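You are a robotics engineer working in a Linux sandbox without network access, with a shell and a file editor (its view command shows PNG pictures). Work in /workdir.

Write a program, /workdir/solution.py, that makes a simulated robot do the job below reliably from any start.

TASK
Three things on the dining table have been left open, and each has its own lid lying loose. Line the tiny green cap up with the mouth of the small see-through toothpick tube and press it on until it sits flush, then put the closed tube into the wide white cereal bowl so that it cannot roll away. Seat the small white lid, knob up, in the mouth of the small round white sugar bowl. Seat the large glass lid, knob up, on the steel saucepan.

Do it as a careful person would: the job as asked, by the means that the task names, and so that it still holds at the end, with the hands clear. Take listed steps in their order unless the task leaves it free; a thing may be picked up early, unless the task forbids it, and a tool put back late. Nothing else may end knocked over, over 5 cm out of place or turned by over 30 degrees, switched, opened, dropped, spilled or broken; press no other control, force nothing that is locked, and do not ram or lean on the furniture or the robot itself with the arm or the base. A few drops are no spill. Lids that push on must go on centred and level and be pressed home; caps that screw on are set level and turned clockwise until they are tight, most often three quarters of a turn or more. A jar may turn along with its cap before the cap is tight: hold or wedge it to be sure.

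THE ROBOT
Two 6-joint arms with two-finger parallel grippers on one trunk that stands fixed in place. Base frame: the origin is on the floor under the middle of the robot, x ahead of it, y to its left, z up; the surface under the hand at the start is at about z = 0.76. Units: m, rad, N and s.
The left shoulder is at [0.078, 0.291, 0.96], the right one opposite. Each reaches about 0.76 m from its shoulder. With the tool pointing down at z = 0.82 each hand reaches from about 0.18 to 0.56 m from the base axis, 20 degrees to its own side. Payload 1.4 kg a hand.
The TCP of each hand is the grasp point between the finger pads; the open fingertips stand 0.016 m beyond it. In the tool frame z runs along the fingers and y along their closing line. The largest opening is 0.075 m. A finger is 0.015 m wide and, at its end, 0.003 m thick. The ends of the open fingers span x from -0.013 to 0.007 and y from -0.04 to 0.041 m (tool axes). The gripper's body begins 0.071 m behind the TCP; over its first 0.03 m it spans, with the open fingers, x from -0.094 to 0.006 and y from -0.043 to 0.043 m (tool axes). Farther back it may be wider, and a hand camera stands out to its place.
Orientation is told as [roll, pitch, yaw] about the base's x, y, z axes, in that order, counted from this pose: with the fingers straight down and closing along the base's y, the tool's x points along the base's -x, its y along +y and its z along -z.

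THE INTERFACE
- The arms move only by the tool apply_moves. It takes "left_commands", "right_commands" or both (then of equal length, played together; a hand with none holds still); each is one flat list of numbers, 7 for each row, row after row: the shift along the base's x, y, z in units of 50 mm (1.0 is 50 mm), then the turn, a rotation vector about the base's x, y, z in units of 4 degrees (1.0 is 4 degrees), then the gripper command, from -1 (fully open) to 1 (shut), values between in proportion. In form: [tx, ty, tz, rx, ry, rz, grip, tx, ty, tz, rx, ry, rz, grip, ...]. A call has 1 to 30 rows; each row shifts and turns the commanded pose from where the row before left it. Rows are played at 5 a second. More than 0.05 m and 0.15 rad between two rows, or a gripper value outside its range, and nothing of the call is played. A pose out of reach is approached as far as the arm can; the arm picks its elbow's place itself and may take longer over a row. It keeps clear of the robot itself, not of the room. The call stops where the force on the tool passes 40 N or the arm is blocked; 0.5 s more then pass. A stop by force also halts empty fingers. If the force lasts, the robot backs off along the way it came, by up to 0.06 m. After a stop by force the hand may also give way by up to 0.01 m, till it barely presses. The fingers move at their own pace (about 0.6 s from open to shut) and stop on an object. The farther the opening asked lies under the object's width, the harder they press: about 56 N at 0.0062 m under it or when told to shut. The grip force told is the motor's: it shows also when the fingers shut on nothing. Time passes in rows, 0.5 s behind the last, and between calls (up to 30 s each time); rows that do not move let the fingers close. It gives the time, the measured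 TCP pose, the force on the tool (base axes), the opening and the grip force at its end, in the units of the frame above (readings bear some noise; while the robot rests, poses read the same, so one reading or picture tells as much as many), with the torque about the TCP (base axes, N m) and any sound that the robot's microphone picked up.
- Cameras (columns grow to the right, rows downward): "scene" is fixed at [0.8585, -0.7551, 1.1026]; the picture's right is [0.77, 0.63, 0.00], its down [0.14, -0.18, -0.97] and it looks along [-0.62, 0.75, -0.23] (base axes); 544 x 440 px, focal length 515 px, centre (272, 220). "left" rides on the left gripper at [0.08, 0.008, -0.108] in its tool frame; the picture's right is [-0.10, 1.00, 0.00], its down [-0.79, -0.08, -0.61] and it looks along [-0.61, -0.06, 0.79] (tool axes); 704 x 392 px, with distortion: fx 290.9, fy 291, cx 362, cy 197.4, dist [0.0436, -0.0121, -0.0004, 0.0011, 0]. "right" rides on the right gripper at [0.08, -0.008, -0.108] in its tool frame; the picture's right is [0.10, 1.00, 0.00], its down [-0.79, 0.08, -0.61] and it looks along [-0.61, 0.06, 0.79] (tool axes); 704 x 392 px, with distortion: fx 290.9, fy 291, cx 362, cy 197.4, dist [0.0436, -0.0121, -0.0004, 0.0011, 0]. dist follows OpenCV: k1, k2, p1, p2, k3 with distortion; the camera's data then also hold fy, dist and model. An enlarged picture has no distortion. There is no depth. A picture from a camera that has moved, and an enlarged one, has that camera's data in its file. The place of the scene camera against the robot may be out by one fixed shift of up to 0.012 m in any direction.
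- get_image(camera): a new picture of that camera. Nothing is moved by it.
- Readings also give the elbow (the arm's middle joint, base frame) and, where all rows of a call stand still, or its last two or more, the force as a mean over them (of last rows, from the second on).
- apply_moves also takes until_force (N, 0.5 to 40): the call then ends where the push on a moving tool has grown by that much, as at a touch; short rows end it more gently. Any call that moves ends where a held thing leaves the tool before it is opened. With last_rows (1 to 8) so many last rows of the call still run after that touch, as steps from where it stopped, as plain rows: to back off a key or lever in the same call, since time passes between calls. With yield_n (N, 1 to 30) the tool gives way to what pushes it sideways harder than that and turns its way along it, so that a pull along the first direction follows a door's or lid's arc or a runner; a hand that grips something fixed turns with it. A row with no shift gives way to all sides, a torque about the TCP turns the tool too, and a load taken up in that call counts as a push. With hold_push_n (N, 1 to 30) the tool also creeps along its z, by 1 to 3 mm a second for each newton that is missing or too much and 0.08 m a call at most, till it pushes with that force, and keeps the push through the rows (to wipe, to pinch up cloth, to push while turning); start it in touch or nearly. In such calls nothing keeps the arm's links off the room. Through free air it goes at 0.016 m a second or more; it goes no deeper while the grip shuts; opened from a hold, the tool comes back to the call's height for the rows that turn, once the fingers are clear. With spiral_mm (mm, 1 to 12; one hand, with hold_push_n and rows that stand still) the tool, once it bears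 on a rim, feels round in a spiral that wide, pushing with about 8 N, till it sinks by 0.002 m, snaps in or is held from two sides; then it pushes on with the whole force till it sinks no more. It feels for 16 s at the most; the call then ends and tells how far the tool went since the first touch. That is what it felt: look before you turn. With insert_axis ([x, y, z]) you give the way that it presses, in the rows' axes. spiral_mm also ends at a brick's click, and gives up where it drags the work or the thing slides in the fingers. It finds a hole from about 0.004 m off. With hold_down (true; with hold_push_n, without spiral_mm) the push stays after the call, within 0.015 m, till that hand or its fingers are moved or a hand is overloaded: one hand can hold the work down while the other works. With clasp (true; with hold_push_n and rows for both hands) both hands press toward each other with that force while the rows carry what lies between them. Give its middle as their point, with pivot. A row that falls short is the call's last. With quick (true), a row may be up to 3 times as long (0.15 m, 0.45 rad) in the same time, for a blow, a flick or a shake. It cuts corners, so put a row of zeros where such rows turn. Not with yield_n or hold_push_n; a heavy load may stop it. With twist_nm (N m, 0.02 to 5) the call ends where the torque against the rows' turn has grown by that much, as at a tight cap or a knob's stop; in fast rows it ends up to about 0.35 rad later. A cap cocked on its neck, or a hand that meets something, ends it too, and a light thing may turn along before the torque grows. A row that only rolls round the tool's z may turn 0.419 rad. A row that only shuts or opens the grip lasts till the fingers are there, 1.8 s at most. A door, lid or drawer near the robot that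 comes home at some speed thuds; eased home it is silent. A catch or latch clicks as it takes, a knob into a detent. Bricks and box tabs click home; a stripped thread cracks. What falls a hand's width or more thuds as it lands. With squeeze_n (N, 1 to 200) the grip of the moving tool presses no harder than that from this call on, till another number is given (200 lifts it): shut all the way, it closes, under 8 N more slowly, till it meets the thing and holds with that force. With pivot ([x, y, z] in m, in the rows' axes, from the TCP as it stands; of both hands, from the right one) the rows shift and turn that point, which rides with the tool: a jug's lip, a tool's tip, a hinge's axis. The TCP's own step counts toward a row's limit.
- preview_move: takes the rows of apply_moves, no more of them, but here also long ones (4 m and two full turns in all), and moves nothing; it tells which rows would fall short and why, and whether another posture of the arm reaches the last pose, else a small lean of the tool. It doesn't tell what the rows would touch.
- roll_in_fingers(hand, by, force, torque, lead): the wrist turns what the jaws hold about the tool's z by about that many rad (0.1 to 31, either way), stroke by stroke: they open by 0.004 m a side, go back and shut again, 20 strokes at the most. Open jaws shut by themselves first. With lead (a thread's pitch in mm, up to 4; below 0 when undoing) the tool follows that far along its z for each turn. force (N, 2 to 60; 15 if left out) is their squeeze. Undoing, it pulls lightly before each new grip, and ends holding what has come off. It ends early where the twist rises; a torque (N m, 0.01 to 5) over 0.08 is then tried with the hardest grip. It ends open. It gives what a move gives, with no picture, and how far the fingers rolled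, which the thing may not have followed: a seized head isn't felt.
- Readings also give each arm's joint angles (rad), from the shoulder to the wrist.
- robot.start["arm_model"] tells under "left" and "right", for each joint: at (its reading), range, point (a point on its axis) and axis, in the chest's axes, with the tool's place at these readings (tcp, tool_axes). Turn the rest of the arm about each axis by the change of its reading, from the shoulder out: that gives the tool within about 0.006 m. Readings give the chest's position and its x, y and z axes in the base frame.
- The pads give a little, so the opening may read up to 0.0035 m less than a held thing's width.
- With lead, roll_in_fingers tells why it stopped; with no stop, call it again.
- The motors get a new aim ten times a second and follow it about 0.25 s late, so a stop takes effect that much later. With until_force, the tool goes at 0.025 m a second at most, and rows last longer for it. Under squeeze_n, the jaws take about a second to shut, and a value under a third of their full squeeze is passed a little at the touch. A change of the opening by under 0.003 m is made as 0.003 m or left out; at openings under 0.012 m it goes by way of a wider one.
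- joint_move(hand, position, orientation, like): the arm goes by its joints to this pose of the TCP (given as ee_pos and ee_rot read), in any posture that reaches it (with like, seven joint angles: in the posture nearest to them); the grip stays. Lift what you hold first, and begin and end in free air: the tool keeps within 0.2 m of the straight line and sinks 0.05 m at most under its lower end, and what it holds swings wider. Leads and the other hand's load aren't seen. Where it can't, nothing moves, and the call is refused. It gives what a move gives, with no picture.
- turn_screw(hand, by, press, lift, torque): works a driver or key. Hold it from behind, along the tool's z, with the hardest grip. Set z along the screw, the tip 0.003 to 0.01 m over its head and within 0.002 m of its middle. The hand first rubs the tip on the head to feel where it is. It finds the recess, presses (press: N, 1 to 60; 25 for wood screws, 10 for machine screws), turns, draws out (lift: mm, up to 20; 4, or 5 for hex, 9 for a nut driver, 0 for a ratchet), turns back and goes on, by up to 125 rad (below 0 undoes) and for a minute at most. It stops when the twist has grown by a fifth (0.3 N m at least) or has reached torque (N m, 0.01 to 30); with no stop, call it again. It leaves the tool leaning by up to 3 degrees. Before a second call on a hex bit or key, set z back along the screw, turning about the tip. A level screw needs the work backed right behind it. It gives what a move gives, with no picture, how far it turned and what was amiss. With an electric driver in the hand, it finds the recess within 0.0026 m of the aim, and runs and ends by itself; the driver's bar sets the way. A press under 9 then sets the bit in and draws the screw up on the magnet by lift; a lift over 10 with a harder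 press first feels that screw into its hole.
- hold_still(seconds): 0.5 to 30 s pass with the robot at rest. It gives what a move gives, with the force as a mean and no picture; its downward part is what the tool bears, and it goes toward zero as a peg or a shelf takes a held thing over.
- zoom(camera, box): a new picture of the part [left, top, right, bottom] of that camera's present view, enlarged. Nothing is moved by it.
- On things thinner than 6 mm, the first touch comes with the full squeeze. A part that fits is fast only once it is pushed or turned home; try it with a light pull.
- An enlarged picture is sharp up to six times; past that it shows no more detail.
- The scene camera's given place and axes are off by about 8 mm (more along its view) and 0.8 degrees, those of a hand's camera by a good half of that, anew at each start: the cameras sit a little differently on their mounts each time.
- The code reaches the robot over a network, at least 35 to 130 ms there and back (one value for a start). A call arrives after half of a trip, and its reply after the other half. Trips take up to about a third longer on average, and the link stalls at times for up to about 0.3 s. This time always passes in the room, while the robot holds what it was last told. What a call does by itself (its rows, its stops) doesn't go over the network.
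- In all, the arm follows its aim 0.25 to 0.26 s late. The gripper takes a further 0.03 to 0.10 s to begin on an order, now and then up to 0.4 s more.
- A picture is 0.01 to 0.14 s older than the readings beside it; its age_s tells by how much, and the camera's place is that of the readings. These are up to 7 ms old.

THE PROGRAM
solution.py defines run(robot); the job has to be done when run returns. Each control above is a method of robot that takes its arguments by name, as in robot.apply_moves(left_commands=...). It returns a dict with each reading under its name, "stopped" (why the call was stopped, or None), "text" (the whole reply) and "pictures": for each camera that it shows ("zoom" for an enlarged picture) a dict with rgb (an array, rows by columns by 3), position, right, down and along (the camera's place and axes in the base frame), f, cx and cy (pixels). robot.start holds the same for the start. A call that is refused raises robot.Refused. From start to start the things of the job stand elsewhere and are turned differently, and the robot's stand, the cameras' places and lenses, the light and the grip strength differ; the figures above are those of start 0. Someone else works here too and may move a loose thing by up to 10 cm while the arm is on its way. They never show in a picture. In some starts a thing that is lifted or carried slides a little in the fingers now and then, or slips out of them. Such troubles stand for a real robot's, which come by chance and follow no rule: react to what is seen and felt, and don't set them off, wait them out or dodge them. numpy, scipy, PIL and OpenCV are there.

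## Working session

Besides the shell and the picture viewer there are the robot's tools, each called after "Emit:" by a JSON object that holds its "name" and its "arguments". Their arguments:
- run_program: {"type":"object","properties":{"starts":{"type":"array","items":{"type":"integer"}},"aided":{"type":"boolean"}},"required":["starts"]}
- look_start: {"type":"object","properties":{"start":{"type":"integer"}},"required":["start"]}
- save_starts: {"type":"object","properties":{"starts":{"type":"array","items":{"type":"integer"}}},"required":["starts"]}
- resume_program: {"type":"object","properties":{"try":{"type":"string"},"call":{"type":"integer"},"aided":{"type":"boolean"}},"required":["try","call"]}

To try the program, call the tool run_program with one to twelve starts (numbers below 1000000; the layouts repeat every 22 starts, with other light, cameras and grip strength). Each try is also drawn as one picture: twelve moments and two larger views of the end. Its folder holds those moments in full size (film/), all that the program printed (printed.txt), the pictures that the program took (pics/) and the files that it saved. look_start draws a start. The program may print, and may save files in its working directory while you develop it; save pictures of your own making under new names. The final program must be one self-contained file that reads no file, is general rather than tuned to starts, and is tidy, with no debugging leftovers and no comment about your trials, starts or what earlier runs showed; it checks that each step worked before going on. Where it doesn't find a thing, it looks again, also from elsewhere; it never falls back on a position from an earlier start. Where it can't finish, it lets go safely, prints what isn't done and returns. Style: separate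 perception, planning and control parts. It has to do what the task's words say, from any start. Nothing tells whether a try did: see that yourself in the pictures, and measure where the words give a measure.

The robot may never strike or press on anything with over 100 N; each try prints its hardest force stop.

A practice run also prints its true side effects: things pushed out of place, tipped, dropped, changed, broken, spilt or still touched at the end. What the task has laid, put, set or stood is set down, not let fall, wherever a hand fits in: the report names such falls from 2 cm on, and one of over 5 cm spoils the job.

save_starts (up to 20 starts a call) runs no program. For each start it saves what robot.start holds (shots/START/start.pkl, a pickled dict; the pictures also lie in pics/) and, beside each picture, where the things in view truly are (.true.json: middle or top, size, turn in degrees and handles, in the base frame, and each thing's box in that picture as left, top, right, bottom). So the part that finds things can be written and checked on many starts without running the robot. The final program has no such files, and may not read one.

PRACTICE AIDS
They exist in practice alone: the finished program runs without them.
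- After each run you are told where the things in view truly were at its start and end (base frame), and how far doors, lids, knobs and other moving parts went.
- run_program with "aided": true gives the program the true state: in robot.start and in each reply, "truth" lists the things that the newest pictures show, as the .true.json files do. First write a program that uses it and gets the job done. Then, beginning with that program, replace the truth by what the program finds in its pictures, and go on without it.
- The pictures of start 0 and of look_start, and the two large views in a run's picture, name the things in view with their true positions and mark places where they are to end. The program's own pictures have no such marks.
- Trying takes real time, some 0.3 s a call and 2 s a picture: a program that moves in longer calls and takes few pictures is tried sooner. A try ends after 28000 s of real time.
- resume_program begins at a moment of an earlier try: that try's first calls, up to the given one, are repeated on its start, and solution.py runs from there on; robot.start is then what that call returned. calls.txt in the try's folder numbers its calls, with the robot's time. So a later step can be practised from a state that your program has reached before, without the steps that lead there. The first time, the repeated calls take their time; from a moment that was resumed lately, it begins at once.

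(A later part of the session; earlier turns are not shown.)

```bash
cd /workdir; cat src/c_vision.py src/d_world.py
```

```text
# ---------------------------------------------------------------------------------------------------------------------
# Perception: pictures and contour fits
# ---------------------------------------------------------------------------------------------------------------------

Fit = namedtuple("Fit", "pose information pull quality coverage")


def camera_pose(picture):
    u, _, vt = np.linalg.svd(np.column_stack([picture["right"], picture["down"], picture["along"]]))
    return pose(u @ vt, picture["position"])


def convex_hides(hull, points, eye, margin):
    """Which points have the convex hull, grown by `margin`, between them and the eye."""
    planes = ConvexHull(hull).equations
    start = points @ planes[:, :3].T + planes[:, 3] - margin
    rate = (eye - points) @ planes[:, :3].T
    crossing = -start / np.where(np.abs(rate) < 1e-12, 1e-12, rate)
    enters = np.where(rate < 0, crossing, 0).max(axis=1)
    leaves = np.where(rate >= 0, crossing, 1).min(axis=1)
    return np.maximum(enters, 0) < np.minimum(leaves, 1)


class View:
    """One picture, freed of distortion, with its camera's pose and whatever may stand in the way."""

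    def __init__(self, picture):
        rgb = np.ascontiguousarray(picture["rgb"], np.uint8)
        self.f = np.array([picture["f"], picture.get("fy", picture["f"])], float)
        self.centre = np.array([picture["cx"], picture["cy"]], float) - 0.5
        self.valid = np.ones(rgb.shape[:2], np.uint8)
        if picture.get("dist") is not None:
            K = np.array([[self.f[0], 0, self.centre[0]], [0, self.f[1], self.centre[1]], [0, 0, 1]])
            maps = cv2.initUndistortRectifyMap(K, np.array(picture["dist"], float), None, K, rgb.shape[1::-1], cv2.CV_32FC1)
            rgb = cv2.remap(rgb, *maps, cv2.INTER_CUBIC, borderMode=cv2.BORDER_REPLICATE)
            self.valid = cv2.remap(self.valid, *maps, cv2.INTER_NEAREST)
        self.valid = cv2.erode(self.valid, np.ones((5, 5)), borderValue=0)
        self.free = self.valid.copy()
        self.pose = camera_pose(picture)
        self.lab = cv2.GaussianBlur(cv2.cvtColor(rgb.astype(np.float32) / 255, cv2.COLOR_RGB2Lab), (0, 0), 0.7)
        self.gx, self.gy = (cv2.Sobel(self.lab, -1, *order, scale=0.25) for order in ((1, 0), (0, 1)))
        self.faint = np.clip(1.5 * np.median(np.linalg.norm(self.gx, axis=2)), 0.5, 4.0)
        self.hulls, self.solids, self.fields = [], [], {}

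    @property
    def eye(self):
        return self.pose[:3, 3]

    def depth(self, points):
        return (np.asarray(points) - self.eye) @ self.pose[:3, 2]

    def project(self, points):
        local = (np.asarray(points, float) - self.eye) @ self.pose[:3, :3]
        return np.clip(local[..., :2] / np.maximum(local[..., 2:], 1e-4) * self.f + self.centre, -9000, 9000)

    def rays(self, pixels):
        xy = (np.asarray(pixels, float) - self.centre) / self.f
        return unit(np.concatenate([xy, np.ones_like(xy[..., :1])], axis=-1) @ self.pose[:3, :3].T)

    def on_level(self, pixels, z):
        rays = self.rays(pixels)
        return self.eye + rays * (z - self.eye[2]) / np.minimum(rays[..., 2:], -1e-3)

    def sample(self, image, pixels, method=cv2.INTER_LINEAR):
        flat = pixels.astype(np.float32).reshape(len(pixels), -1, 2)
        return cv2.remap(image, flat, None, method).reshape(pixels.shape[:-1] + image.shape[2:])

    def shows(self, pixels):
        """Which pixels lie in the picture and off the camera's own hand."""
        return self.sample(self.free, pixels, cv2.INTER_NEAREST) > 0

    def mask(self, hulls, grow):
        """Leaves out the pixels that show these hulls."""
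        covered = np.zeros_like(self.valid)
        for hull in hulls:
            cv2.fillConvexPoly(covered, cv2.convexHull(np.round(self.project(hull)).astype(np.int32)), 1)
        self.free = self.valid & (cv2.distanceTransform(1 - covered, cv2.DIST_L2, 3) > grow)

    def hidden(self, points):
        hidden = ~self.shows(self.project(points))
        for hull in self.hulls:
            hidden |= convex_hides(hull, points, self.eye, 1.5 * MM)
        for shape, T in self.solids:
            hidden |= shape.hides(apply(inverse(T), points), apply(inverse(T), self.eye))
        return hidden

    def contour(self, shape, T, count=None):
        across = shape.radius * self.f[0] / max(self.depth(apply(T, shape.middle)), 0.03)
        points, tangents = shape.contour(apply(inverse(T), self.eye), count or int(np.clip(1.5 * across, 20, 140)))
        return apply(T, points), tangents @ T[:3, :3].T

    def normals(self, points, tangents):
        return unit(self.project(points + 1e-4 * tangents) - self.project(points))[:, ::-1] * [1, -1]

    def edge_field(self, blur):
        """Edge directions as doubled-angle vectors, blurred: lines add up and texture cancels."""
        if blur not in self.fields:
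            xx, yy, xy = ((a * b).sum(2) for a, b in ((self.gx, self.gx), (self.gy, self.gy), (self.gx, self.gy)))
            weight = self.free / (xx + yy + (2 * self.faint) ** 2)
            field = np.dstack([(xx - yy) * weight, 2 * xy * weight]).astype(np.float32)
            field -= cv2.GaussianBlur(field, (0, 0), 4 * blur) * 0.5
            self.fields[blur] = cv2.GaussianBlur(field, (0, 0), blur)
        return self.fields[blur]

    def edge_offsets(self, pixels, normals, spread):
        """How far (px) along each normal the best edge lies, and how clear it is (0 to 1)."""
        steps = np.arange(-int(2.5 * spread) - 2, int(2.5 * spread) + 3)
        line = pixels[:, None] + steps[None, :, None] * normals[:, None]
        tangents = normals[:, ::-1] * [1, -1]
        gx, gy = (sum(self.sample(g, line + side * tangents[:, None]) for side in (-1.5, 0, 1.5)) / 3
                  for g in (self.gx, self.gy))
        slope = np.linalg.norm(gx * normals[:, None, :1] + gy * normals[:, None, 1:], axis=2)
        aligned = slope ** 2 / ((gx ** 2 + gy ** 2).sum(2) + 1e-6) * self.shows(line)
        before, peak, after = slope[:, :-2], slope[:, 1:-1], slope[:, 2:]
        offset = steps[1:-1] + np.clip(0.5 * (after - before) / np.maximum(2 * peak - before - after, 1e-6), -0.5, 0.5)
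        clear = ((peak > before) & (peak >= after)) * aligned[:, 1:-1] ** 3 * peak ** 2 / (peak ** 2 + self.faint ** 2)
        best = np.argmax(clear * (peak + 1) ** 0.2 * np.exp(-0.5 * (offset / spread) ** 2), axis=1)
        rows = np.arange(len(pixels))
        return offset[rows, best], clear[rows, best]


def fit_contour(view, shape, start, prior, covariance, spread):
    """Draws the shape's contour from `start` onto the picture's edges, held by the prior pose and its covariance."""
    T, stiffness = start, np.linalg.inv(covariance)
    finest = np.clip(view.f[0] / 900, 1.0, 1.6)
    for spread in list(np.geomspace(max(spread, 2 * finest), 1.3 * finest, 6)) + [1.3 * finest]:
        points, tangents = view.contour(shape, T)
        seen = ~view.hidden(points) if len(points) else np.zeros(0, bool)
        if seen.sum() < 12:
            return None
        points, normals = points[seen], view.normals(points[seen], tangents[seen])
        pixels = view.project(points)
        offset, clear = view.edge_offsets(pixels, normals, spread)
        gain = np.stack([((view.project(points + 1e-5 * e) - pixels) * normals).sum(1) for e in T[:3, :3].T], 1) / 1e-5
        J = np.hstack([gain, np.cross(apply(inverse(T), points), gain)])
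        home, step = pose_twist(inverse(T) @ prior), np.zeros(6)
        for _ in range(3):
            weight = clear / (1 + ((offset - J @ step) / (0.6 * spread)) ** 2) ** 2
            weight *= min(1.0, 40 / len(points)) / (0.5 * spread) ** 2
            information = (J.T * weight) @ J
            step = np.linalg.solve(information + stiffness, (J.T * weight) @ offset + stiffness @ home)
        T = T @ twist_pose(step)
    residual = offset - J @ step
    quality = np.mean(clear * np.exp(-0.5 * (residual / (1.2 * finest)) ** 2))
    return Fit(T, information, (J.T * weight) @ residual, quality, seen.mean())


def search_contour(view, shape, orientations, region, place, scales, keep):
    """The likeliest poses of the shape with its middle in the pixel region (left, top, right, bottom), each with the
    precision it was sought to. `place` turns pixels into the points where the middle would be."""
    tile, found = 48 * max(1.0, view.f[0] / 400), []
    columns, rows = (np.linspace(a, b, int((b - a) / tile) + 2) for a, b in (region[::2], region[1::2]))
    for (left, right), (top, bottom) in itertools.product(zip(columns, columns[1:]), zip(rows, rows[1:])):
        centre = place(np.array([left + right, top + bottom]) / 2)
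        if not 0.05 < view.depth(centre) < 1.0:
            continue
        across = shape.size * view.f[0] / view.depth(centre)
        blur = min((1.5, 2.5, 4.0, 6.0), key=lambda b: abs(b - 0.04 * across))
        grid = np.stack(np.meshgrid(np.arange(left, right, 1.3 * blur), np.arange(top, bottom, 1.3 * blur)), -1).reshape(-1, 2)
        middles = view.eye + np.vstack([(place(grid) - view.eye) * scale for scale in scales])
        for R in orientations:
            points, tangents = view.contour(shape, pose(R, centre - R @ shape.middle), 36)
            if not len(points):
                continue
            x, y = view.normals(points, tangents).T
            pixels = view.project(points - centre + middles[:, None])
            field = view.sample(view.edge_field(blur), pixels)
            seen = np.maximum(view.shows(pixels).sum(1), 0.6 * len(points))
            score = (field[..., 0] * (x * x - y * y) + field[..., 1] * 2 * x * y).sum(1) / seen * blur ** 0.7
            best = score.argmax()
            found.append((score[best], pose(R, middles[best] - R @ shape.middle), blur))
    chosen = []
    for _, T, blur in sorted(found, key=lambda entry: -entry[0]):
        if len(chosen) < keep and all(np.linalg.norm(apply(T, shape.middle) - apply(other, shape.middle)) > 0.3 * shape.size
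                                      or angle_between(T[:3, 2], other[:3, 2]) > 12 * DEG for other, _ in chosen):
            chosen.append((T, blur))
    return chosen


def colour_spots(view, contrast, least, area):
    """Table points of the blobs, strongest first, that exceed their surroundings by `least` in the `contrast` picture
    and cover about `area` square metres."""
    background = cv2.medianBlur(np.clip(contrast * 2 + 128, 0, 255).astype(np.uint8), 61) / 2.0 - 64
    excess = cv2.GaussianBlur(contrast - background, (0, 0), 1.2) * view.free
    spots = []
    for level in least * np.array([1.0, 1.5, 2.2]):
        count, labels, stats, centroids = cv2.connectedComponentsWithStats((excess > level).astype(np.uint8))
        for k in range(1, count):
            point = view.on_level(centroids[k], TABLE + 0.011)
            covered = stats[k, cv2.CC_STAT_AREA] * view.depth(point) ** 3 / np.linalg.norm(point - view.eye) / view.f[0] ** 2
            if 0.2 * area < covered < 3.5 * area and all(np.linalg.norm(point - p) > 0.025 for _, p in spots):
                spots.append((excess[labels == k].mean() * min(1.0, covered / area) ** 0.5, point))
    return [point for _, point in sorted(spots, key=lambda spot: -spot[0])]


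def finger_tip(lightness, guess):
    """The pixel of the dark finger's end near `guess`, or None where the background is too dark to tell."""
    left, top = np.round(guess - [34, 36]).astype(int)
    patch = cv2.resize(lightness[top:top + 80, left:left + 68], None, fx=4, fy=4, interpolation=cv2.INTER_CUBIC)
    finger = np.percentile(patch[-40:], 15)
    level = (np.median(patch[:100]) + finger) / 2
    for _ in range(2):
        labels = cv2.connectedComponents((patch < level).astype(np.uint8))[1]
        foot = labels[-1][labels[-1] > 0]
        if not len(foot):
            return None
        rows, columns = np.nonzero(labels == np.bincount(foot).argmax())
        end, across = rows.min(), columns[rows < rows.min() + 8]
        if end < 20 or np.ptp(across) > 32:
            return None
        behind = np.median(patch[end - 18:end - 8, across.min():across.max() + 1])
        if behind < finger + 15:
            return None
        level = (behind + finger) / 2
    return np.array([left + (across.mean() + 0.5) / 4 - 0.5, top + end / 4 - 0.5])


# ---------------------------------------------------------------------------------------------------------------------
# Perception: one Kalman filter for where the hands, their cameras and the things truly are
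# ---------------------------------------------------------------------------------------------------------------------

def variances(shift, turn):
    return np.diag(np.r_[np.broadcast_to(shift, 3), np.broadcast_to(turn, 3)] ** 2)


def surprise(expected, found, covariance):
    """By how many standard errors a found pose lies off the expected one; a turn about the own axis doesn't count."""
    error = pose_twist(inverse(expected) @ found)[:5]
    return np.sqrt(error @ np.linalg.solve(covariance[:5, :5], error))


class Hand:
    """A hand's readings and what is known of their errors: joint offsets, passing play, and the camera's mount."""

    def __init__(self, side, start, index):
        self.side = side
        self.kinematics = Kinematics(start["arm_model"][side], np.array(start["chest position"]))
        self.offsets, self.play = np.zeros(6), np.zeros(6)
        self.offset_index, self.play_index, self.mount_index = (slice(index + k, index + k + 6) for k in (0, 6, 12))
        self.read(start)
        self.given_mount = inverse(self.reading) @ camera_pose(start["pictures"][side])
        self.mount = self.given_mount.copy()

    def read(self, reply):
        turn = Rotation.from_euler("xyz", reply[self.side + "_ee_rot"]).as_matrix()
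        self.reading = pose(turn @ TOOL_DOWN, reply[self.side + "_ee_pos"])
        self.opening = reply[self.side + "_opening"]

    def true_pose(self, reading):
        q = self.kinematics.joints(reading)[0]
        return advanced(self.kinematics.chain(q + self.offsets)[0] @ inverse(self.kinematics.chain(q)[0]) @ reading, self.play)

    def reading_for(self, goal):
        reading = goal
        for _ in range(3):
            reading = advanced(reading, difference(goal, self.true_pose(reading)))
        return reading

    @property
    def pose(self):
        return self.true_pose(self.reading)

    @property
    def camera(self):
        return self.pose @ self.mount

    def margin(self, poses):
        """Joint margins (rad) at true tool poses, one or a stack, with the offsets allowed for."""
        return self.kinematics.margin(poses, self.offsets)


class Thing:
    """A thing of the job: its pose in the base frame, or in the tool frame while a hand holds it."""

    def __init__(self, name, index):
        self.name, self.shape, self.index = name, SHAPES[name], slice(index, index + 6)
        self.holder, self.local = None, None

    @property
    def known(self):
        return self.local is not None

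    @property
    def pose(self):
        return self.holder.pose @ self.local if self.holder else self.local

    @property
    def middle(self):
        return apply(self.pose, self.shape.middle)

    @property
    def axis(self):
        return self.pose[:3, 2]


class World:
    PLAY = variances(1.5 * MM, 0.25 * DEG)

    def __init__(self, start):
        self.hands = {side: Hand(side, start, 18 * k) for k, side in enumerate(("left", "right"))}
        self.things = {name: Thing(name, 36 + 6 * k) for k, name in enumerate(SHAPES)}
        self.P = np.eye(36 + 6 * len(self.things))
        for hand in self.hands.values():
            self._reset(hand.offset_index, np.diag(np.array([0.7, 1.4, 1.4, 2.8, 0.9, 2.2]) * DEG) ** 2)
            self._reset(hand.play_index, self.PLAY)
            self._reset(hand.mount_index, variances(3.5 * MM, 0.4 * DEG))

    def _reset(self, index, covariance):
        self.P[index, :] = self.P[:, index] = 0
        self.P[index, index] = covariance

    def note_readings(self, reply):
        """Takes new readings; the farther a hand has moved, the less is known of its play."""
        for hand in self.hands.values():
            before = hand.reading
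            hand.read(reply)
            step = difference(hand.reading, before)
            way = np.linalg.norm(step[:3]) + 0.15 * np.linalg.norm(step[3:])
            if way > 0.6 * MM:
                kept = 0.93 * np.exp(-way / 0.15)
                hand.play *= kept
                self.P[hand.play_index, :] *= kept
                self.P[:, hand.play_index] *= kept
                self.P[hand.play_index, hand.play_index] += (1 - kept ** 2) * self.PLAY
                self.P[hand.offset_index, hand.offset_index] += np.eye(6) * (0.12 * DEG) ** 2 * way

    def spread(self, thing, T, shift, turn, axes=np.eye(3)):
        """The covariance, in the thing's own frame, of errors about its middle that are given along `axes`."""
        A = adjoint(inverse(T) @ pose(axes, apply(T, thing.shape.middle)))
        return A @ variances(shift, turn) @ A.T

    def place(self, thing, T, shift, turn, holder=None):
        """Puts a thing at the base pose T, with these standard errors along the base's axes (the tool's, if held)."""
        thing.holder, thing.local = holder, inverse(holder.pose) @ T if holder else T
        self._reset(thing.index, self.spread(thing, T, shift, turn, holder.pose[:3, :3] if holder else np.eye(3)))

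    def rest(self, thing, T, shift):
        """Puts a thing on the table, where its height and lean are known."""
        self.place(thing, T, [shift, shift, 0.4 * MM], [0.2 * DEG, 0.2 * DEG, 10 * DEG])

    def loosen(self, thing, shift, turn):
        axes = thing.holder.pose[:3, :3] if thing.holder else np.eye(3)
        self.P[thing.index, thing.index] += self.spread(thing, thing.pose, shift, turn, axes)

    def forget(self, thing):
        thing.holder = thing.local = None

    def _hand_jacobian(self, hand):
        J = np.zeros((6, len(self.P)))
        J[:, hand.offset_index] = hand.kinematics.chain(hand.kinematics.joints(hand.reading)[0] + hand.offsets)[1]
        J[:, hand.play_index] = adjoint(pose(np.eye(3), hand.pose[:3, 3]))
        return J

    def tilt_error(self, hand):
        """The standard error (rad) of how the hand leans."""
        J = self._hand_jacobian(hand)[3:5]
        return np.sqrt(np.trace(J @ self.P @ J.T))

    def _jacobian(self, hand, thing):
        """How the state moves the thing, in its own frame, against the hand's camera."""
        J = -self._hand_jacobian(hand)
        J[:, hand.mount_index] = -adjoint(hand.camera)
        if thing.holder:
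            J += self._hand_jacobian(thing.holder)
        J = adjoint(inverse(thing.pose)) @ J
        J[:, thing.index] = np.eye(6)
        return J

    def uncertainty(self, hand, thing):
        """Covariance of the thing's pose as the hand's camera sees it."""
        J = self._jacobian(hand, thing)
        return J @ self.P @ J.T + variances(0.3 * MM, 0.2 * DEG)

    def _correct(self, change):
        for hand in self.hands.values():
            hand.offsets += change[hand.offset_index]
            hand.play += change[hand.play_index]
            hand.mount = hand.mount @ twist_pose(change[hand.mount_index])
        for thing in self.things.values():
            if thing.known:
                thing.local = thing.local @ twist_pose(change[thing.index])

    def observe(self, hand, thing, view, fit):
        """Takes in a contour fit, allowing for the errors of the thing's model."""
        seen = inverse(view.pose) @ fit.pose
        distance = view.depth(apply(fit.pose, thing.shape.middle))
        floor = self.spread(thing, fit.pose, [0.15 * MM, 0.15 * MM, 0.012 * distance], 0.4 * DEG, view.pose[:3, :3])
        temper = np.linalg.inv(np.eye(6) + fit.information @ floor)
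        information, pull = temper @ fit.information, temper @ fit.pull
        total = np.zeros(len(self.P))
        for _ in range(3):
            J = self._jacobian(hand, thing)
            target = inverse(thing.pose) @ hand.camera @ seen
            error = np.r_[target[:3, 3], rotvec(turn_onto(UP, target[:3, 2]))]
            gain = self.P @ J.T @ np.linalg.inv(np.eye(6) + information @ J @ self.P @ J.T)
            change = gain @ (information @ (error + J @ total) + pull) - total
            self._correct(change)
            total += change
        self.P -= gain @ information @ J @ self.P
        self.P = (self.P + self.P.T) / 2

    def observe_tips(self, hand, view, pixels):
        """Takes in where the ends of the open fingers show, which ties the camera to the tool."""
        tips, pixels = Gripper.tips(hand.opening), np.ravel(pixels)

        def projected(twist):
            local = apply(inverse(hand.mount @ twist_pose(twist)), tips)
            return (local[:, :2] / local[:, 2:] * view.f + view.centre).ravel()

        total = np.zeros(len(self.P))
        for _ in range(3):
            J = np.zeros((4, len(self.P)))
            J[:, hand.mount_index] = np.array([projected(1e-5 * e) - projected(np.zeros(6)) for e in np.eye(6)]).T / 1e-5
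            weight = np.linalg.inv(J @ self.P @ J.T + 0.6 ** 2 * np.eye(4))
            error = pixels - projected(np.zeros(6)) + J @ total
            if not total.any() and error @ weight @ error > 25:
                return False
            change = self.P @ J.T @ weight @ error - total
            self._correct(change)
            total += change
        self.P -= self.P @ J.T @ weight @ J @ self.P
        return True
```

```bash
cd /workdir; cat src/e_eyes.py src/f_plan.py src/g_control.py
```

```text
# ---------------------------------------------------------------------------------------------------------------------
# Perception: looking for the things and keeping track of them
# ---------------------------------------------------------------------------------------------------------------------

class Eyes:
    """Takes pictures with the hands' cameras and brings the world up to date from them."""

    def __init__(self, robot, world):
        self.robot, self.world = robot, world
        self.wide = {hand: View(robot.start["pictures"][side]) for side, hand in world.hands.items()}
        self.tip_views = dict.fromkeys(self.wide, 0)

    def take(self, hand, points=None, border=0.0):
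        """A picture from the hand's camera: whole, or enlarged so as to show `points` and a border (m) round them."""
        wide = self.wide[hand]
        wide.pose, size = hand.camera, np.array(wide.valid.shape[::-1])
        if points is not None:
            pixels, pad = wide.project(points), border * wide.f[0] / max(np.mean(wide.depth(points)), 0.05)
            low, high = np.clip([pixels.min(axis=0) - pad, pixels.max(axis=0) + pad], 0, size)
            half = size / 2 * max(np.max((high - low) / size), 1 / 6)
            if half[0] < 0.42 * size[0]:
                middle = np.clip((low + high) / 2, half, size - half)
                box = [int(value) for value in np.r_[middle - half, middle + half]]
                return self._open(hand, self.robot.zoom(camera=hand.side, box=box)["pictures"]["zoom"])
        view = self._open(hand, self.robot.get_image(camera=hand.side)["pictures"][hand.side])
        self.calibrate(hand, view)
        return view

    def _open(self, hand, picture):
        hand.reading = camera_pose(picture) @ inverse(hand.given_mount)
        return View(picture)

    def calibrate(self, hand, view):
        """Ties the camera to the tool by the ends of the open fingers, in the first few pictures that show them."""
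        if self.tip_views[hand] >= 3 or hand.opening < Gripper.WIDEST - MM:
            return
        view.pose = hand.camera
        guesses = view.project(apply(hand.pose, Gripper.tips(hand.opening)))
        found = [finger_tip(view.lab[..., 0], guess) for guess in guesses]
        if all(tip is not None for tip in found) and self.world.observe_tips(hand, view, found):
            self.tip_views[hand] += 1

    def _aim(self, hand, view, thing):
        """Gives the view its camera's best known pose, and all that may hide the thing."""
        view.pose = hand.camera
        hulls = {other: [apply(other.pose, hull) for hull in Gripper.hulls(other.opening)] for other in self.wide}
        own = hulls.pop(hand)[:-2]
        view.hulls = [hull for parts in hulls.values() for hull in parts]
        view.solids = [(other.shape, other.pose) for other in self.world.things.values()
                       if other.known and other is not thing]
        if thing.holder is hand and thing.shape.radius < 0.02:
            view.hulls += own
            view.mask([], 0)
        else:
            view.mask(own, view.f[0] * (0.008 if self.tip_views[hand] else 0.03))

    def _scatter(self, hand, view, thing):
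        """The standard error (px) of where the thing's middle shows, and the covariance of its pose."""
        covariance = self.world.uncertainty(hand, thing)
        J = (view.pose[:3, :2].T @ thing.pose[:3, :3]) @ np.hstack([np.eye(3), np.cross(np.eye(3), thing.shape.middle).T])
        scatter = np.sqrt(np.linalg.eigvalsh(J @ covariance @ J.T)[-1])
        return scatter * view.f[0] / max(view.depth(thing.middle), 0.03), covariance

    def _convincing(self, view, thing, fit):
        return fit is not None and fit.quality > 0.4 and fit.coverage > 0.25

    def track(self, hand, view, thing):
        """Finds the thing about where it is believed to be. Returns whether it was there."""
        self._aim(hand, view, thing)
        shape, depth = thing.shape, view.depth(thing.middle)
        if depth < 0.05:
            return False
        scatter, covariance = self._scatter(hand, view, thing)
        starts = [(thing.pose, min(scatter, 4.0))]
        if scatter > 2.5:
            centre, reach = view.project(thing.middle), 3 * scatter + 4

            def place(pixels):
                rays = view.rays(pixels)
                return view.eye + rays * depth / (rays @ view.pose[:3, 2])[..., None]

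            starts += search_contour(view, shape, [thing.pose[:3, :3]], np.r_[centre - reach, centre + reach], place,
                                     (0.96, 1, 1.04), 2)
        fits = [fit_contour(view, shape, start, thing.pose, covariance, 1.5 * spread) for start, spread in starts]
        fits = [fit for fit in fits if self._convincing(view, thing, fit) and surprise(thing.pose, fit.pose, covariance) < 5]
        if fits:
            self.world.observe(hand, thing, view, max(fits, key=lambda fit: fit.quality))
        return bool(fits)

    def find(self, hand, view, thing, orientations, region=None):
        """Seeks a thing on the table, in the whole picture or a pixel region of it. Returns whether it was found."""
        shape = thing.shape
        self.world.forget(thing)
        self._aim(hand, view, thing)
        region = np.r_[0, 0, view.valid.shape[::-1]] if region is None else region
        scales = (0.92, 1, 1.08) if self.world.tilt_error(hand) > 1.5 * DEG else (1,)
        best = None
        for height, turns in itertools.groupby(orientations, lambda R: round(shape.resting_height(R), 4)):
            def place(pixels):
                return view.on_level(pixels, TABLE + height)

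            for start, blur in search_contour(view, shape, list(turns), region, place, scales, 4):
                middle = place(view.project(apply(start, shape.middle)))
                resting = pose(start[:3, :3], middle - start[:3, :3] @ shape.middle)
                self.world.rest(thing, resting, 0.03)
                covariance = self.world.uncertainty(hand, thing)
                fit = fit_contour(view, shape, start, resting, covariance, 1.5 * blur)
                if (self._convincing(view, thing, fit) and surprise(resting, fit.pose, covariance) < 4
                        and (best is None or fit.quality > best[1].quality)):
                    best = resting, fit
        self.world.forget(thing)
        if best:
            self.world.rest(thing, best[0], 0.03)
            self.world.observe(hand, thing, view, best[1])
        return thing.known


# ---------------------------------------------------------------------------------------------------------------------
# Planning
# ---------------------------------------------------------------------------------------------------------------------

CLUTTER_TOP = TABLE + 0.115
CAP_HOME = 0.035
TURNS = np.array([pose(rotation([0, 0, angle]), np.zeros(3)) for angle in np.arange(0, 360, 7.5) * DEG])


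def hold(lean, station, depth):
    """A thing's pose in the tool frame. Its axis runs across the closing line and leans by `lean` from pointing at the
    wrist, away from the camera; the point `station` along it lies between the pads, `depth` beyond the TCP."""
    R = rotation([0, np.pi + lean, 0])
    return pose(R, np.array([-1.5 * MM, 0, depth]) - R[:, 2] * station)


def backed(T, distance):
    """Tool poses drawn back along the fingers."""
    return T @ pose(np.eye(3), [0, 0, -distance])


def raised(T, height):
    return pose(np.eye(3), UP * height) @ T


def carried(poses, points):
    return np.einsum("...ij,nj->...ni", poses[..., :3, :3], points) + poses[..., None, :3, 3]


def apply_each(poses, point):
    return poses[..., :3, :3] @ point + poses[..., :3, 3]


def clearance(points, things):
    """The least gap between each set of points and the things."""
    gaps = [thing.shape.gap(apply(inverse(thing.pose), points)).min(axis=-1) for thing in things]
    return np.min(gaps + [np.full(points.shape[:-2], 0.04)], axis=0)


class Planner:
    def __init__(self, world):
        self.world = world

    def standing(self, *but):
        return [thing for thing in self.world.things.values() if thing.known and not thing.holder and thing not in but]

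    def load(self, hand):
        """Points on the hand and on what it holds, in the tool frame."""
        held = [apply(thing.local, thing.shape.surface()) for thing in self.world.things.values() if thing.holder is hand]
        return np.vstack([Gripper.surface(hand.opening)] + held)

    def room(self, poses, opening, *but):
        """How freely an empty hand fits at these tool poses (m): the fingers' ends may come nearer than the rest."""
        points = Gripper.surface(opening)
        ends = points[:, 2] > -0.012
        placed, things = carried(poses, points), self.standing(*but)
        return np.min([placed[..., ends, 2].min(axis=-1) - TABLE + 6 * MM, placed[..., ~ends, 2].min(axis=-1) - TABLE,
                       clearance(placed[..., ends, :], things) + 3 * MM, clearance(placed[..., ~ends, :], things)], axis=0)

    def meeting(self, tube, cap, spot):
        """Where two hands are to join tube and cap, low over the table near `spot`: the tube's pose and the turn of
        the cap about its axis. The joints have room, and the two cameras watch from different sides."""
        toward = 1 if cap.holder.side == "left" else -1
        axes = [level_direction(toward * heading * DEG) * np.cos(rise * DEG) + UP * np.sin(rise * DEG)
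                for heading in (50, 70, 90, 110, 130) for rise in (0, 15, 30, 45)]
        mouths = [np.array([spot[0] + x, spot[1] + y, TABLE + z]) for x in (-0.12, -0.08, -0.04, 0.0)
                  for y in (-0.08, -0.04, 0.0, 0.04, 0.08) for z in (0.06, 0.08, 0.1, 0.13, 0.16)]
        places = np.array([along_axis(mouth - axis * tube.shape.height, axis) for mouth in mouths for axis in axes])
        turns, on_neck = TURNS[::2], pose(np.eye(3), UP * CAP_HOME)
        tools = {tube: turns @ inverse(tube.local), cap: turns @ on_neck @ inverse(cap.local)}
        scores = {}
        for thing, own in tools.items():
            poses = places[:, None] @ own
            lowest = carried(poses, np.vstack(Gripper.hulls(0.022)[-4:]))[..., 2].min(axis=-1)
            scores[thing] = np.minimum(thing.holder.margin(poses), 0.55) - 9 * (lowest < TABLE + 0.02)
        against = inverse(tools[tube][0]) @ tools[cap]
        apart = Gripper.gap(carried(against, Gripper.surface(0.022)[Gripper.surface(0.022)[:, 2] < -0.02]), 0.022).min(axis=-1)
        pairing = 0.25 * np.sqrt(1 - np.minimum(against[:, 1, 1] ** 2, 1)) + 10 * np.minimum(apart - 0.03, 0)
        between = (np.arange(len(turns)) - np.arange(len(turns))[:, None]) % len(turns)
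        total = np.minimum(scores[tube][:, :, None], scores[cap][:, None]) + 0.2 * (scores[tube][:, :, None] + scores[cap][:, None])
        total = (total + pairing[between]).reshape(len(places), -1)
        centres = apply_each(places, UP * tube.shape.height)
        merit = total.max(axis=1) - 2.5 * centres[:, 2] - np.linalg.norm(centres[:, :2] - spot[:2], axis=1)
        for k in np.argsort(-merit):
            i, j = divmod(total[k].argmax(), len(turns))
            below = np.array([[*centres[k, :2], z] for z in np.arange(TABLE, centres[k, 2], 0.01)])
            poses = np.array([places[k] @ tools[tube][i], places[k] @ tools[cap][j],
                              places[k] @ pose(np.eye(3), UP * 0.06) @ tools[cap][j]])
            if self.room(poses, 0.04).min() > 0.02 and clearance(below, self.standing()) > 0.03:
                return places[k] @ turns[i], turns[(j - i) % len(turns)]

    def route(self, hand, goal):
        """Tool poses that lead up, across above all that stands on the table, and down to the goal."""
        points = self.load(hand)

        def above(T, extra):
            return raised(T, max(0.0, CLUTTER_TOP - apply(T, points)[:, 2].min()) + extra)

        for extra in (0.0, 0.02, 0.04, 0.06):
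            first, last = above(hand.pose, extra), above(goal, extra)
            across = hand.kinematics.sweep(first, last)
            if carried(np.array(across), points)[..., 2].min() > CLUTTER_TOP - 0.008:
                break
        return [first] + across + [goal]


# ---------------------------------------------------------------------------------------------------------------------
# Control
# ---------------------------------------------------------------------------------------------------------------------

class Arms:
    """Moves the hands to true poses, and passes the readings on to the world."""

    ROW_UNITS = np.repeat([0.05, 4 * DEG], 3)
    LAG = np.repeat([0.009, 1.6 * DEG], 3)

    def __init__(self, robot, world):
        self.robot, self.world = robot, world
        self.aims = {hand: hand.reading for hand in world.hands.values()}
        self.grips = dict.fromkeys(self.aims, -1.0)

    def play(self, steps, rest=2, **options):
        """Plays the hands' steps together and lets them come to rest. Returns the last reply."""
        count = max(map(len, steps.values())) + rest
        tables = {hand: np.vstack([np.reshape(own, (-1, 6)), np.zeros((count - len(own), 6))]) for hand, own in steps.items()}
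        for first in range(0, count, 30):
            commands = {}
            for hand, table in tables.items():
                commands[hand.side + "_commands"] = [float(value) for step in table[first:first + 30]
                                                     for value in (*step / self.ROW_UNITS, self.grips[hand])]
                for step in table[first:first + 30]:
                    self.aims[hand] = advanced(self.aims[hand], step)
            reply = self.robot.apply_moves(**commands, **options)
            self.world.note_readings(reply)
            if reply["stopped"] or "hold_push_n" in options:
                self.aims.update({hand: hand.reading for hand in steps})
                break
        return reply

    def follow(self, paths, pace=1.0, **options):
        """Takes each hand straight from one of its true poses to the next."""
        steps = {}
        for hand, path in paths.items():
            readings = [self.aims[hand]] + [hand.reading_for(T) for T in path]
            steps[hand] = []
            for step in map(difference, readings[1:], readings):
                rows = int(np.ceil(max(np.linalg.norm(step[:3]) / 0.04, np.linalg.norm(step[3:]) / 0.13) / pace))
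                steps[hand] += [step / rows] * rows if rows else []
        return self.play(steps, **options)

    def nudge(self, hand, step):
        return self.play({hand: [step]}, rest=1)

    def set_opening(self, hand, opening, **options):
        self.grips[hand] = 1 - 2 * opening / Gripper.WIDEST
        return self.play({hand: [np.zeros(6)]}, **options)
```

```bash
cd /workdir; cat exp/hooks.py exp/x.py exp/e4.py mkx.sh lib.py show.py
```

```text
import pickle, time, os, traceback, copy
np.set_printoptions(precision=4,suppress=True,linewidth=220)
_LOG=open('log.txt','w'); _REC=[]; _ST={'calls':0,'clock':0,'truth':{},'pic':None}
def log(*a): print(f"[{_ST['calls']:3d} {_ST['clock']:5.1f}]",*a,file=_LOG,flush=True)
TN={'sugar bowl lid':'sugar lid','sugar bowl':'sugar bowl','toothpick tube':'tube','cereal bowl':'cereal bowl','saucepan lid':'glass lid','saucepan':'saucepan'}
def truthd(tr):
    return {('cap' if t['name']=='lid' and t['size'][0]<0.03 else TN.get(t['name'])):t for t in tr}
def true_pose(n,t):
    c=np.array(t['centre'],float)
    if n=='saucepan': c[1]-=0.083
    if n=='tube': return along_axis(c*[1,1,0]+[-0.025,0,0.7705],[1,0,0])
    return along_axis([c[0],c[1],0.76])
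def mm(v): return np.round(np.asarray(v)*1000,1)
def deg(v): return np.round(np.degrees(v),1)
class Spy:
    def __init__(s,r):
        s.r=r; s.start=r.start; s.Refused=r.Refused
        if r.start.get('truth'): _ST['truth'].update(truthd(r.start['truth']))
    def __getattr__(s,name):
        f=getattr(s.r,name)
        def g(**k):
            r=f(**k); _ST['calls']+=1; _ST['clock']=r.get('clock',_ST['clock'])
            if r.get('truth'): _ST['truth'].update(truthd(r['truth']))
            if r.get('pictures'): _ST['pic']=(_ST['calls'],list(r['pictures'])[0])
            if name not in('zoom','get_image'):
                ex=[l for l in r['text'].split('\n') if not l.startswith(('left_','right_','clock','chest','truth','left joints allow','right joints allow'))]
                o={a:b for a,b in k.items() if not a.endswith('commands')}
                sides=[a[:-9] for a in k if a.endswith('commands')]
                log('   ',name,[f"{d[0]}{len(k[d+'_commands'])//7} F{r.get(d+'_mean force',r[d+'_ft_force'])} o{r[d+'_opening']} g{r[d+'_finger_force']}" for d in sides],o or '',r['stopped'] or '',[l[:400] for l in ex if l.strip()] or '')
            return r
        return g
def _state(W):
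    return dict(P=W.P.astype(np.float64).copy(),hands={k:dict(offsets=h.offsets.copy(),play=h.play.copy(),mount=h.mount.copy(),reading=h.reading.copy(),opening=h.opening) for k,h in W.hands.items()},
      things={k:(t.holder.side if t.holder else None,None if t.local is None else t.local.copy()) for k,t in W.things.items()})
_fits=[]; _fc=fit_contour
def fit_contour(*a,**k):
    r=_fc(*a,**k)
    if r: _fits.append(r)
    return r
_vi=View.__init__
def _vinit(s,p): _vi(s,p); s.pic=_ST['pic']
View.__init__=_vinit
def _wrap(name):
    f=getattr(Eyes,name)
    def g(s,hand,view,thing,*a,**k):
        before=_state(s.world); _fits.clear(); p0=thing.pose if thing.known else None; c0=hand.camera; t=time.process_time()
        ok=f(s,hand,view,thing,*a,**k)
        fs=sorted(_fits,key=lambda f:-f.quality)
        d=''
        if ok and p0 is not None:
            a0=inverse(c0)@p0; a1=inverse(hand.camera)@thing.pose
            d=f"innov {mm(apply(a1,thing.shape.middle)-apply(a0,thing.shape.middle))} {deg(angle_between(a0[:3,2],a1[:3,2]))}"
        tr=_ST['truth'].get(thing.name)
        if ok: d+=f" at {np.round(thing.middle,4)} ax {np.round(thing.axis,2)}"
        if ok and tr: d+=f" err {mm(thing.middle-np.array(tr['centre'])+([0,0.083,0] if thing.name=='saucepan' else 0))}"
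        log(f"#{len(_REC)} {name} {hand.side[0]} {thing.name} {'OK' if ok else 'MISS'} f{view.f[0]:.0f} q{np.round([x.quality for x in fs[:3]],2)} c{fs[0].coverage if fs else 0:.2f} {d} {time.process_time()-t:.1f}s")
        _REC.append(dict(kind=name,side=hand.side,pic=view.pic,thing=thing.name,ok=ok,before=before,after=_state(s.world),args=(a,k),truth=copy.deepcopy(_ST['truth']),tips={h.side:n for h,n in s.tip_views.items()},
            fit=(inverse(view.pose)@fs[0].pose,fs[0].quality) if fs else None))
        return ok
    setattr(Eyes,name,g)
_wrap('track'); _wrap('find')
_run=run
def run(robot):
    try: _run(Spy(robot))
    except Exception: log(traceback.format_exc()); print(traceback.format_exc()[-700:])
    finally:
        pickle.dump(dict(rec=_REC,start=dict(_ST.get('start',robot.start))),open('rec.pkl','wb'))
def dump_state(x,tag):
    pickle.dump(dict(state=_state(x.world),aims={h.side:T for h,T in x.arms.aims.items()},grips={h.side:g for h,g in x.arms.grips.items()},tips={h.side:n for h,n in x.eyes.tip_views.items()},start=dict(x.robot.start),calls=_ST['calls'],extra=getattr(x,'extra',None)),open(f'state_{tag}.pkl','wb'))
    log('STATE',tag,'at call',_ST['calls']); print('state',tag,_ST['calls'])
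def resumed(cls,robot,path):
    d=pickle.load(open('/workdir/runs/'+path,'rb')); now=robot.start; robot.start=d['start']; x=cls(robot); s=d['state']; W=x.world; W.P=s['P']; x.extra=d['extra']
    for k,h in W.hands.items():
        for a,b in s['hands'][k].items(): setattr(h,a,b)
        x.arms.aims[h]=d['aims'][k]; x.arms.grips[h]=d['grips'][k]; x.eyes.tip_views[h]=d['tips'][k]
    for k,(hs,l) in s['things'].items(): W.things[k].holder=W.hands[hs] if hs else None; W.things[k].local=l
    _ST['calls']=d['calls']; _ST['start']=d['start']
    for k in('left','right'): cv2.imwrite(f'start_{k}.png',d['start']['pictures'][k]['rgb'][:,:,::-1])
    return x
class X:
    def __init__(s,robot):
        s.robot=robot; s.world=World(robot.start); s.eyes=Eyes(robot,s.world); s.arms=Arms(robot,s.world); s.plan=Planner(s.world)
        s.L,s.R=s.world.hands['left'],s.world.hands['right']; s.t=s.world.things
    def wide(s,h,v=None):
        if v is None: v=s.eyes.take(h)
        else: s.eyes.calibrate(h,v)
        for n in ('cereal bowl','sugar lid','sugar bowl','glass lid','saucepan','cap'): s.eyes.track(h,v,s.t[n])
    def close_look(s,h,*things):
        pts=np.vstack([apply(t.pose,t.shape.surface()) for t in things])
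        v=s.eyes.take(h,pts,0.008)
        return [s.eyes.track(h,v,t) for t in things]
    def settle(s,h,goal,tol=0.001,n=6):
        for k in range(n):
            e=difference(goal,h.pose); log('settle',mm(e[:3]),deg(e[3:]))
            if np.linalg.norm(e[:3])<tol: break
            s.arms.nudge(h,e)
    def pick(s,h,th,local,opening,squeeze):
        def grasp(prev=None):
            G=th.pose@TURNS@inverse(local)
            if prev is not None:
                T=th.pose; rel=inverse(T)@prev@local; a=np.arctan2(rel[1,0]-rel[0,1],rel[0,0]+rel[1,1])
                return T@pose(rotation([0,0,a]),np.zeros(3))@inverse(local)
            m=np.minimum(h.margin(G),h.margin(backed(G,0.06))); r=s.plan.room(G,opening,th)
            return G[np.argmax(np.minimum(m,0.5)+0.1*m+50*np.minimum(r,0.009)-3*np.abs(G[:,2,1]))]
        G=grasp()
        s.arms.follow({h:s.plan.route(h,raised(backed(G,0.05),0.02))})
        s.wide(h); s.close_look(h,th); G=grasp(G)
        s.arms.grips[h]=1-2*opening/0.075
        s.arms.follow({h:[backed(G,0.03)]},0.6); s.close_look(h,th); G=grasp(G)
        s.arms.follow({h:[backed(G,0.008)]},0.4); s.close_look(h,th); G=grasp(G)
        s.settle(h,G); s.close_look(h,th); G=grasp(G); s.settle(h,G)
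        log('local before',mm((inverse(h.pose)@th.pose)[:3,3]-local[:3,3]))
        s.arms.set_opening(h,0,squeeze_n=squeeze)
        s.world.place(th,h.pose@local,[1.5*MM,0.4*MM,1.5*MM],[1*DEG,2*DEG,1*DEG],h)
        s.arms.follow({h:[raised(backed(h.pose,0.03),0.02)]},0.5)
        s.close_look(h,th); log('local after',mm(th.local[:3,3]-local[:3,3]),deg(rotvec(turn_onto(local[:3,2],th.local[:3,2]))))
    def misfit(s):
        rel=inverse(s.t['tube'].pose)@s.t['cap'].pose
        log('cap in tube frame',mm(rel[:3,3]),deg(rel[:2,2])); return rel
def run(robot):
    x=X(robot); L,R,t=x.L,x.R,x.t; tube,cap=t['tube'],t['cap']
    for n,tr in _ST['truth'].items():
        if n: x.world.rest(t[n],true_pose(n,tr),0.002)
    for h in (L,R): x.wide(h,x.eyes.wide[h])
    spot=(tube.middle+cap.middle)/2
    x.arms.follow({L:x.plan.route(L,pose(tool_axes(-20*DEG,25*DEG),[0.40,0.28,0.98]))}); x.wide(L)
    x.pick(R,tube,hold(115*DEG,0.011,0.0095),0.04,20)
    x.arms.follow({R:x.plan.route(R,pose(tool_axes(20*DEG,25*DEG),[0.40,-0.22,0.92]))})
    x.pick(L,cap,hold(15*DEG,0.0115,0.008),0.042,20)
    x.arms.follow({L:x.plan.route(L,pose(tool_axes(-20*DEG,25*DEG),[0.40,0.22,0.92]))})
    T,turn=x.plan.meeting(tube,cap,spot)
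    x.arms.follow({R:x.plan.route(R,T@inverse(tube.local))})
    def capgoal(z): return tube.pose@turn@pose(np.eye(3),UP*z)@inverse(cap.local)
    x.arms.follow({L:x.plan.route(L,capgoal(0.11))})
    x.extra=turn; dump_state(x,'met')
    for a in (0,20,38):
        G=capgoal(0.09); G=turned(G,rotation(-G[:3,1]*a*DEG),apply(tube.pose,UP*0.04)); log(a,L.margin(G),x.plan.room(G,0.03),deg(angle_between(tube.axis,apply(G,L.mount[:3,3])-tube.middle)))
        if L.margin(G)>0 and x.plan.room(G,0.03)>0.01:
            x.arms.follow({L:[G]},0.5); x.close_look(L,tube); x.close_look(R,cap)
#!/bin/bash
cd /workdir; cat src/[a-g]_*.py "$@" exp/hooks.py > solution.py
import pickle,sys,glob,os,time,json
for _f in sorted(glob.glob('/workdir/src/[a-z]_*.py')): exec(compile(open(_f).read(),_f,'exec'))
np.set_printoptions(precision=4,suppress=True,linewidth=200)
TN={'sugar bowl lid':'sugar lid','sugar bowl':'sugar bowl','toothpick tube':'tube','cereal bowl':'cereal bowl','saucepan lid':'glass lid','saucepan':'saucepan'}
def truthd(tr):
    out={}
    for t in tr:
        n='cap' if t['name']=='lid' and t['size'][0]<0.03 else TN.get(t['name'])
        if n: out[n]=t
    return out
def true_pose(n,t):
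    c=np.array(t['centre'],float)
    if n=='saucepan': c[1]-=0.083
    if n=='tube': return along_axis(c*[1,1,0]+[-0.025,0,0.7705],[1,0,0])
    return along_axis([c[0],c[1],0.76])
def start_of(n): return pickle.load(open(f'/workdir/shots/{n}/start.pkl','rb'))
def truth_of(n):
    f=glob.glob(f'/workdir/shots/{n}/pics/*scene.true.json')[0]
    return {k:true_pose(k,t) for k,t in truthd(json.load(open(f))['things']).items()}
def bgr(view): return (cv2.cvtColor(view.lab,cv2.COLOR_Lab2BGR)*255).clip(0,255).astype(np.uint8)
def dots(im,px,sc,col):
    for u in px:
        if abs(u).max()<3000: cv2.circle(im,tuple(np.round(((u+0.5)*sc-0.5)*16).astype(int)),12,col,-1,cv2.LINE_AA,4)
def draw(view,items,sc=1,text=''):
    im=bgr(view); im[view.free==0]=im[view.free==0]*[1,0.6,0.6]+[40,0,0] if 0 else (im[view.free==0]*0.7+[60,0,0]).clip(0,255)
    im=cv2.resize(im,None,fx=sc,fy=sc,interpolation=cv2.INTER_CUBIC)
    for it in items:
        if view.depth(apply(it[1],it[0].middle))<0.02: continue
        P,_=view.contour(it[0],it[1])
        if len(P): dots(im,view.project(P),sc,it[2] if len(it)>2 else (0,0,255))
    cv2.putText(im,text,(3,14),0,0.45,(0,255,255),1)
    return im
def mont(ims,cols,out='/workdir/v/a.png',sc=1):
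    H=max(i.shape[0] for i in ims);W=max(i.shape[1] for i in ims)
    res=[cv2.copyMakeBorder(i,0,H-i.shape[0],0,W-i.shape[1],0) for i in ims]
    while len(res)%cols: res.append(np.zeros_like(res[0]))
    im=np.vstack([np.hstack(res[k:k+cols]) for k in range(0,len(res),cols)])
    cv2.imwrite(out,cv2.resize(im,None,fx=sc,fy=sc,interpolation=cv2.INTER_AREA) if sc!=1 else im)
# show.py rundir idx... : overlays of recorded looks (after state red, prediction green)
exec(open('/workdir/lib.py').read())
class Fake: pass
def loadpic(d,pic,side):
    if pic:
        calls=[int(l.split()[0]) for l in open(d+'/calls.txt') if l.split()[-1] in('zoom','get_image')]
        fs=sorted([x for x in glob.glob(d+'/pics/*.png') if not os.path.basename(x).startswith('000')],key=lambda x:int(os.path.basename(x).split('_')[0]))
        f=fs[calls.index(pic[0])][:-4]
    else: f=f'{d}/pics/000_{side}'
    p=json.load(open(f+'.json')); p['rgb']=cv2.imread(f+'.png')[:,:,::-1]; return p
def loadrun(d):
    R=pickle.load(open(d+'/rec.pkl','rb')); st=R['start']; st['pictures']=st.get('pictures') or {s:loadpic(d,None,s) for s in('left','right')}
    rb=Fake(); rb.start=st; W=World(st); return R['rec'],W,Eyes(rb,W)
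def restore(W,E,r,which='before'):
    s=r[which]; W.P=s['P'].copy()
    for k,h in W.hands.items():
        for a,b in s['hands'][k].items(): setattr(h,a,np.copy(b) if isinstance(b,np.ndarray) else b)
        E.tip_views[h]=r['tips'][k]
    for k,(hs,l) in s['things'].items(): W.things[k].holder=W.hands[hs] if hs else None; W.things[k].local=None if l is None else l.copy()
def rundir(a): return a if os.path.isdir(a) else sorted(glob.glob(f'/workdir/runs/*{a}'))[-1]
if __name__=='__main__' and sys.argv[0].endswith('show.py'):
    d=rundir(sys.argv[1]); rec,W,E=loadrun(d); ims=[]; sc=1
    for a in sys.argv[2:]:
        if a.startswith('s='): sc=float(a[2:]); continue
        r=rec[int(a.rstrip('n'))]; v=View(loadpic(d,r['pic'],r['side'])); h=W.hands[r['side']]; th=W.things[r['thing']]
        restore(W,E,r); pred=inverse(h.camera)@th.pose if th.known else None
        restore(W,E,r,'after'); E._aim(h,v,th)
        im=draw(v,[],1,f"#{a} {r['side']} {r['thing']} {r['ok']} q{r['fit'][1] if r['fit'] else 0:.2f}")
        if not a.endswith('n'):
          for T,col in ((pred,(0,200,0)),(r['fit'][0] if r['fit'] else None,(0,0,255))):
            if T is not None:
                P,_=v.contour(th.shape,v.pose@T)
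                if len(P): dots(im,v.project(P[~v.hidden(P)]),1,col)
        ims.append(im)
    mont(ims,2 if sc>0.7 else 3,sc=sc)
```

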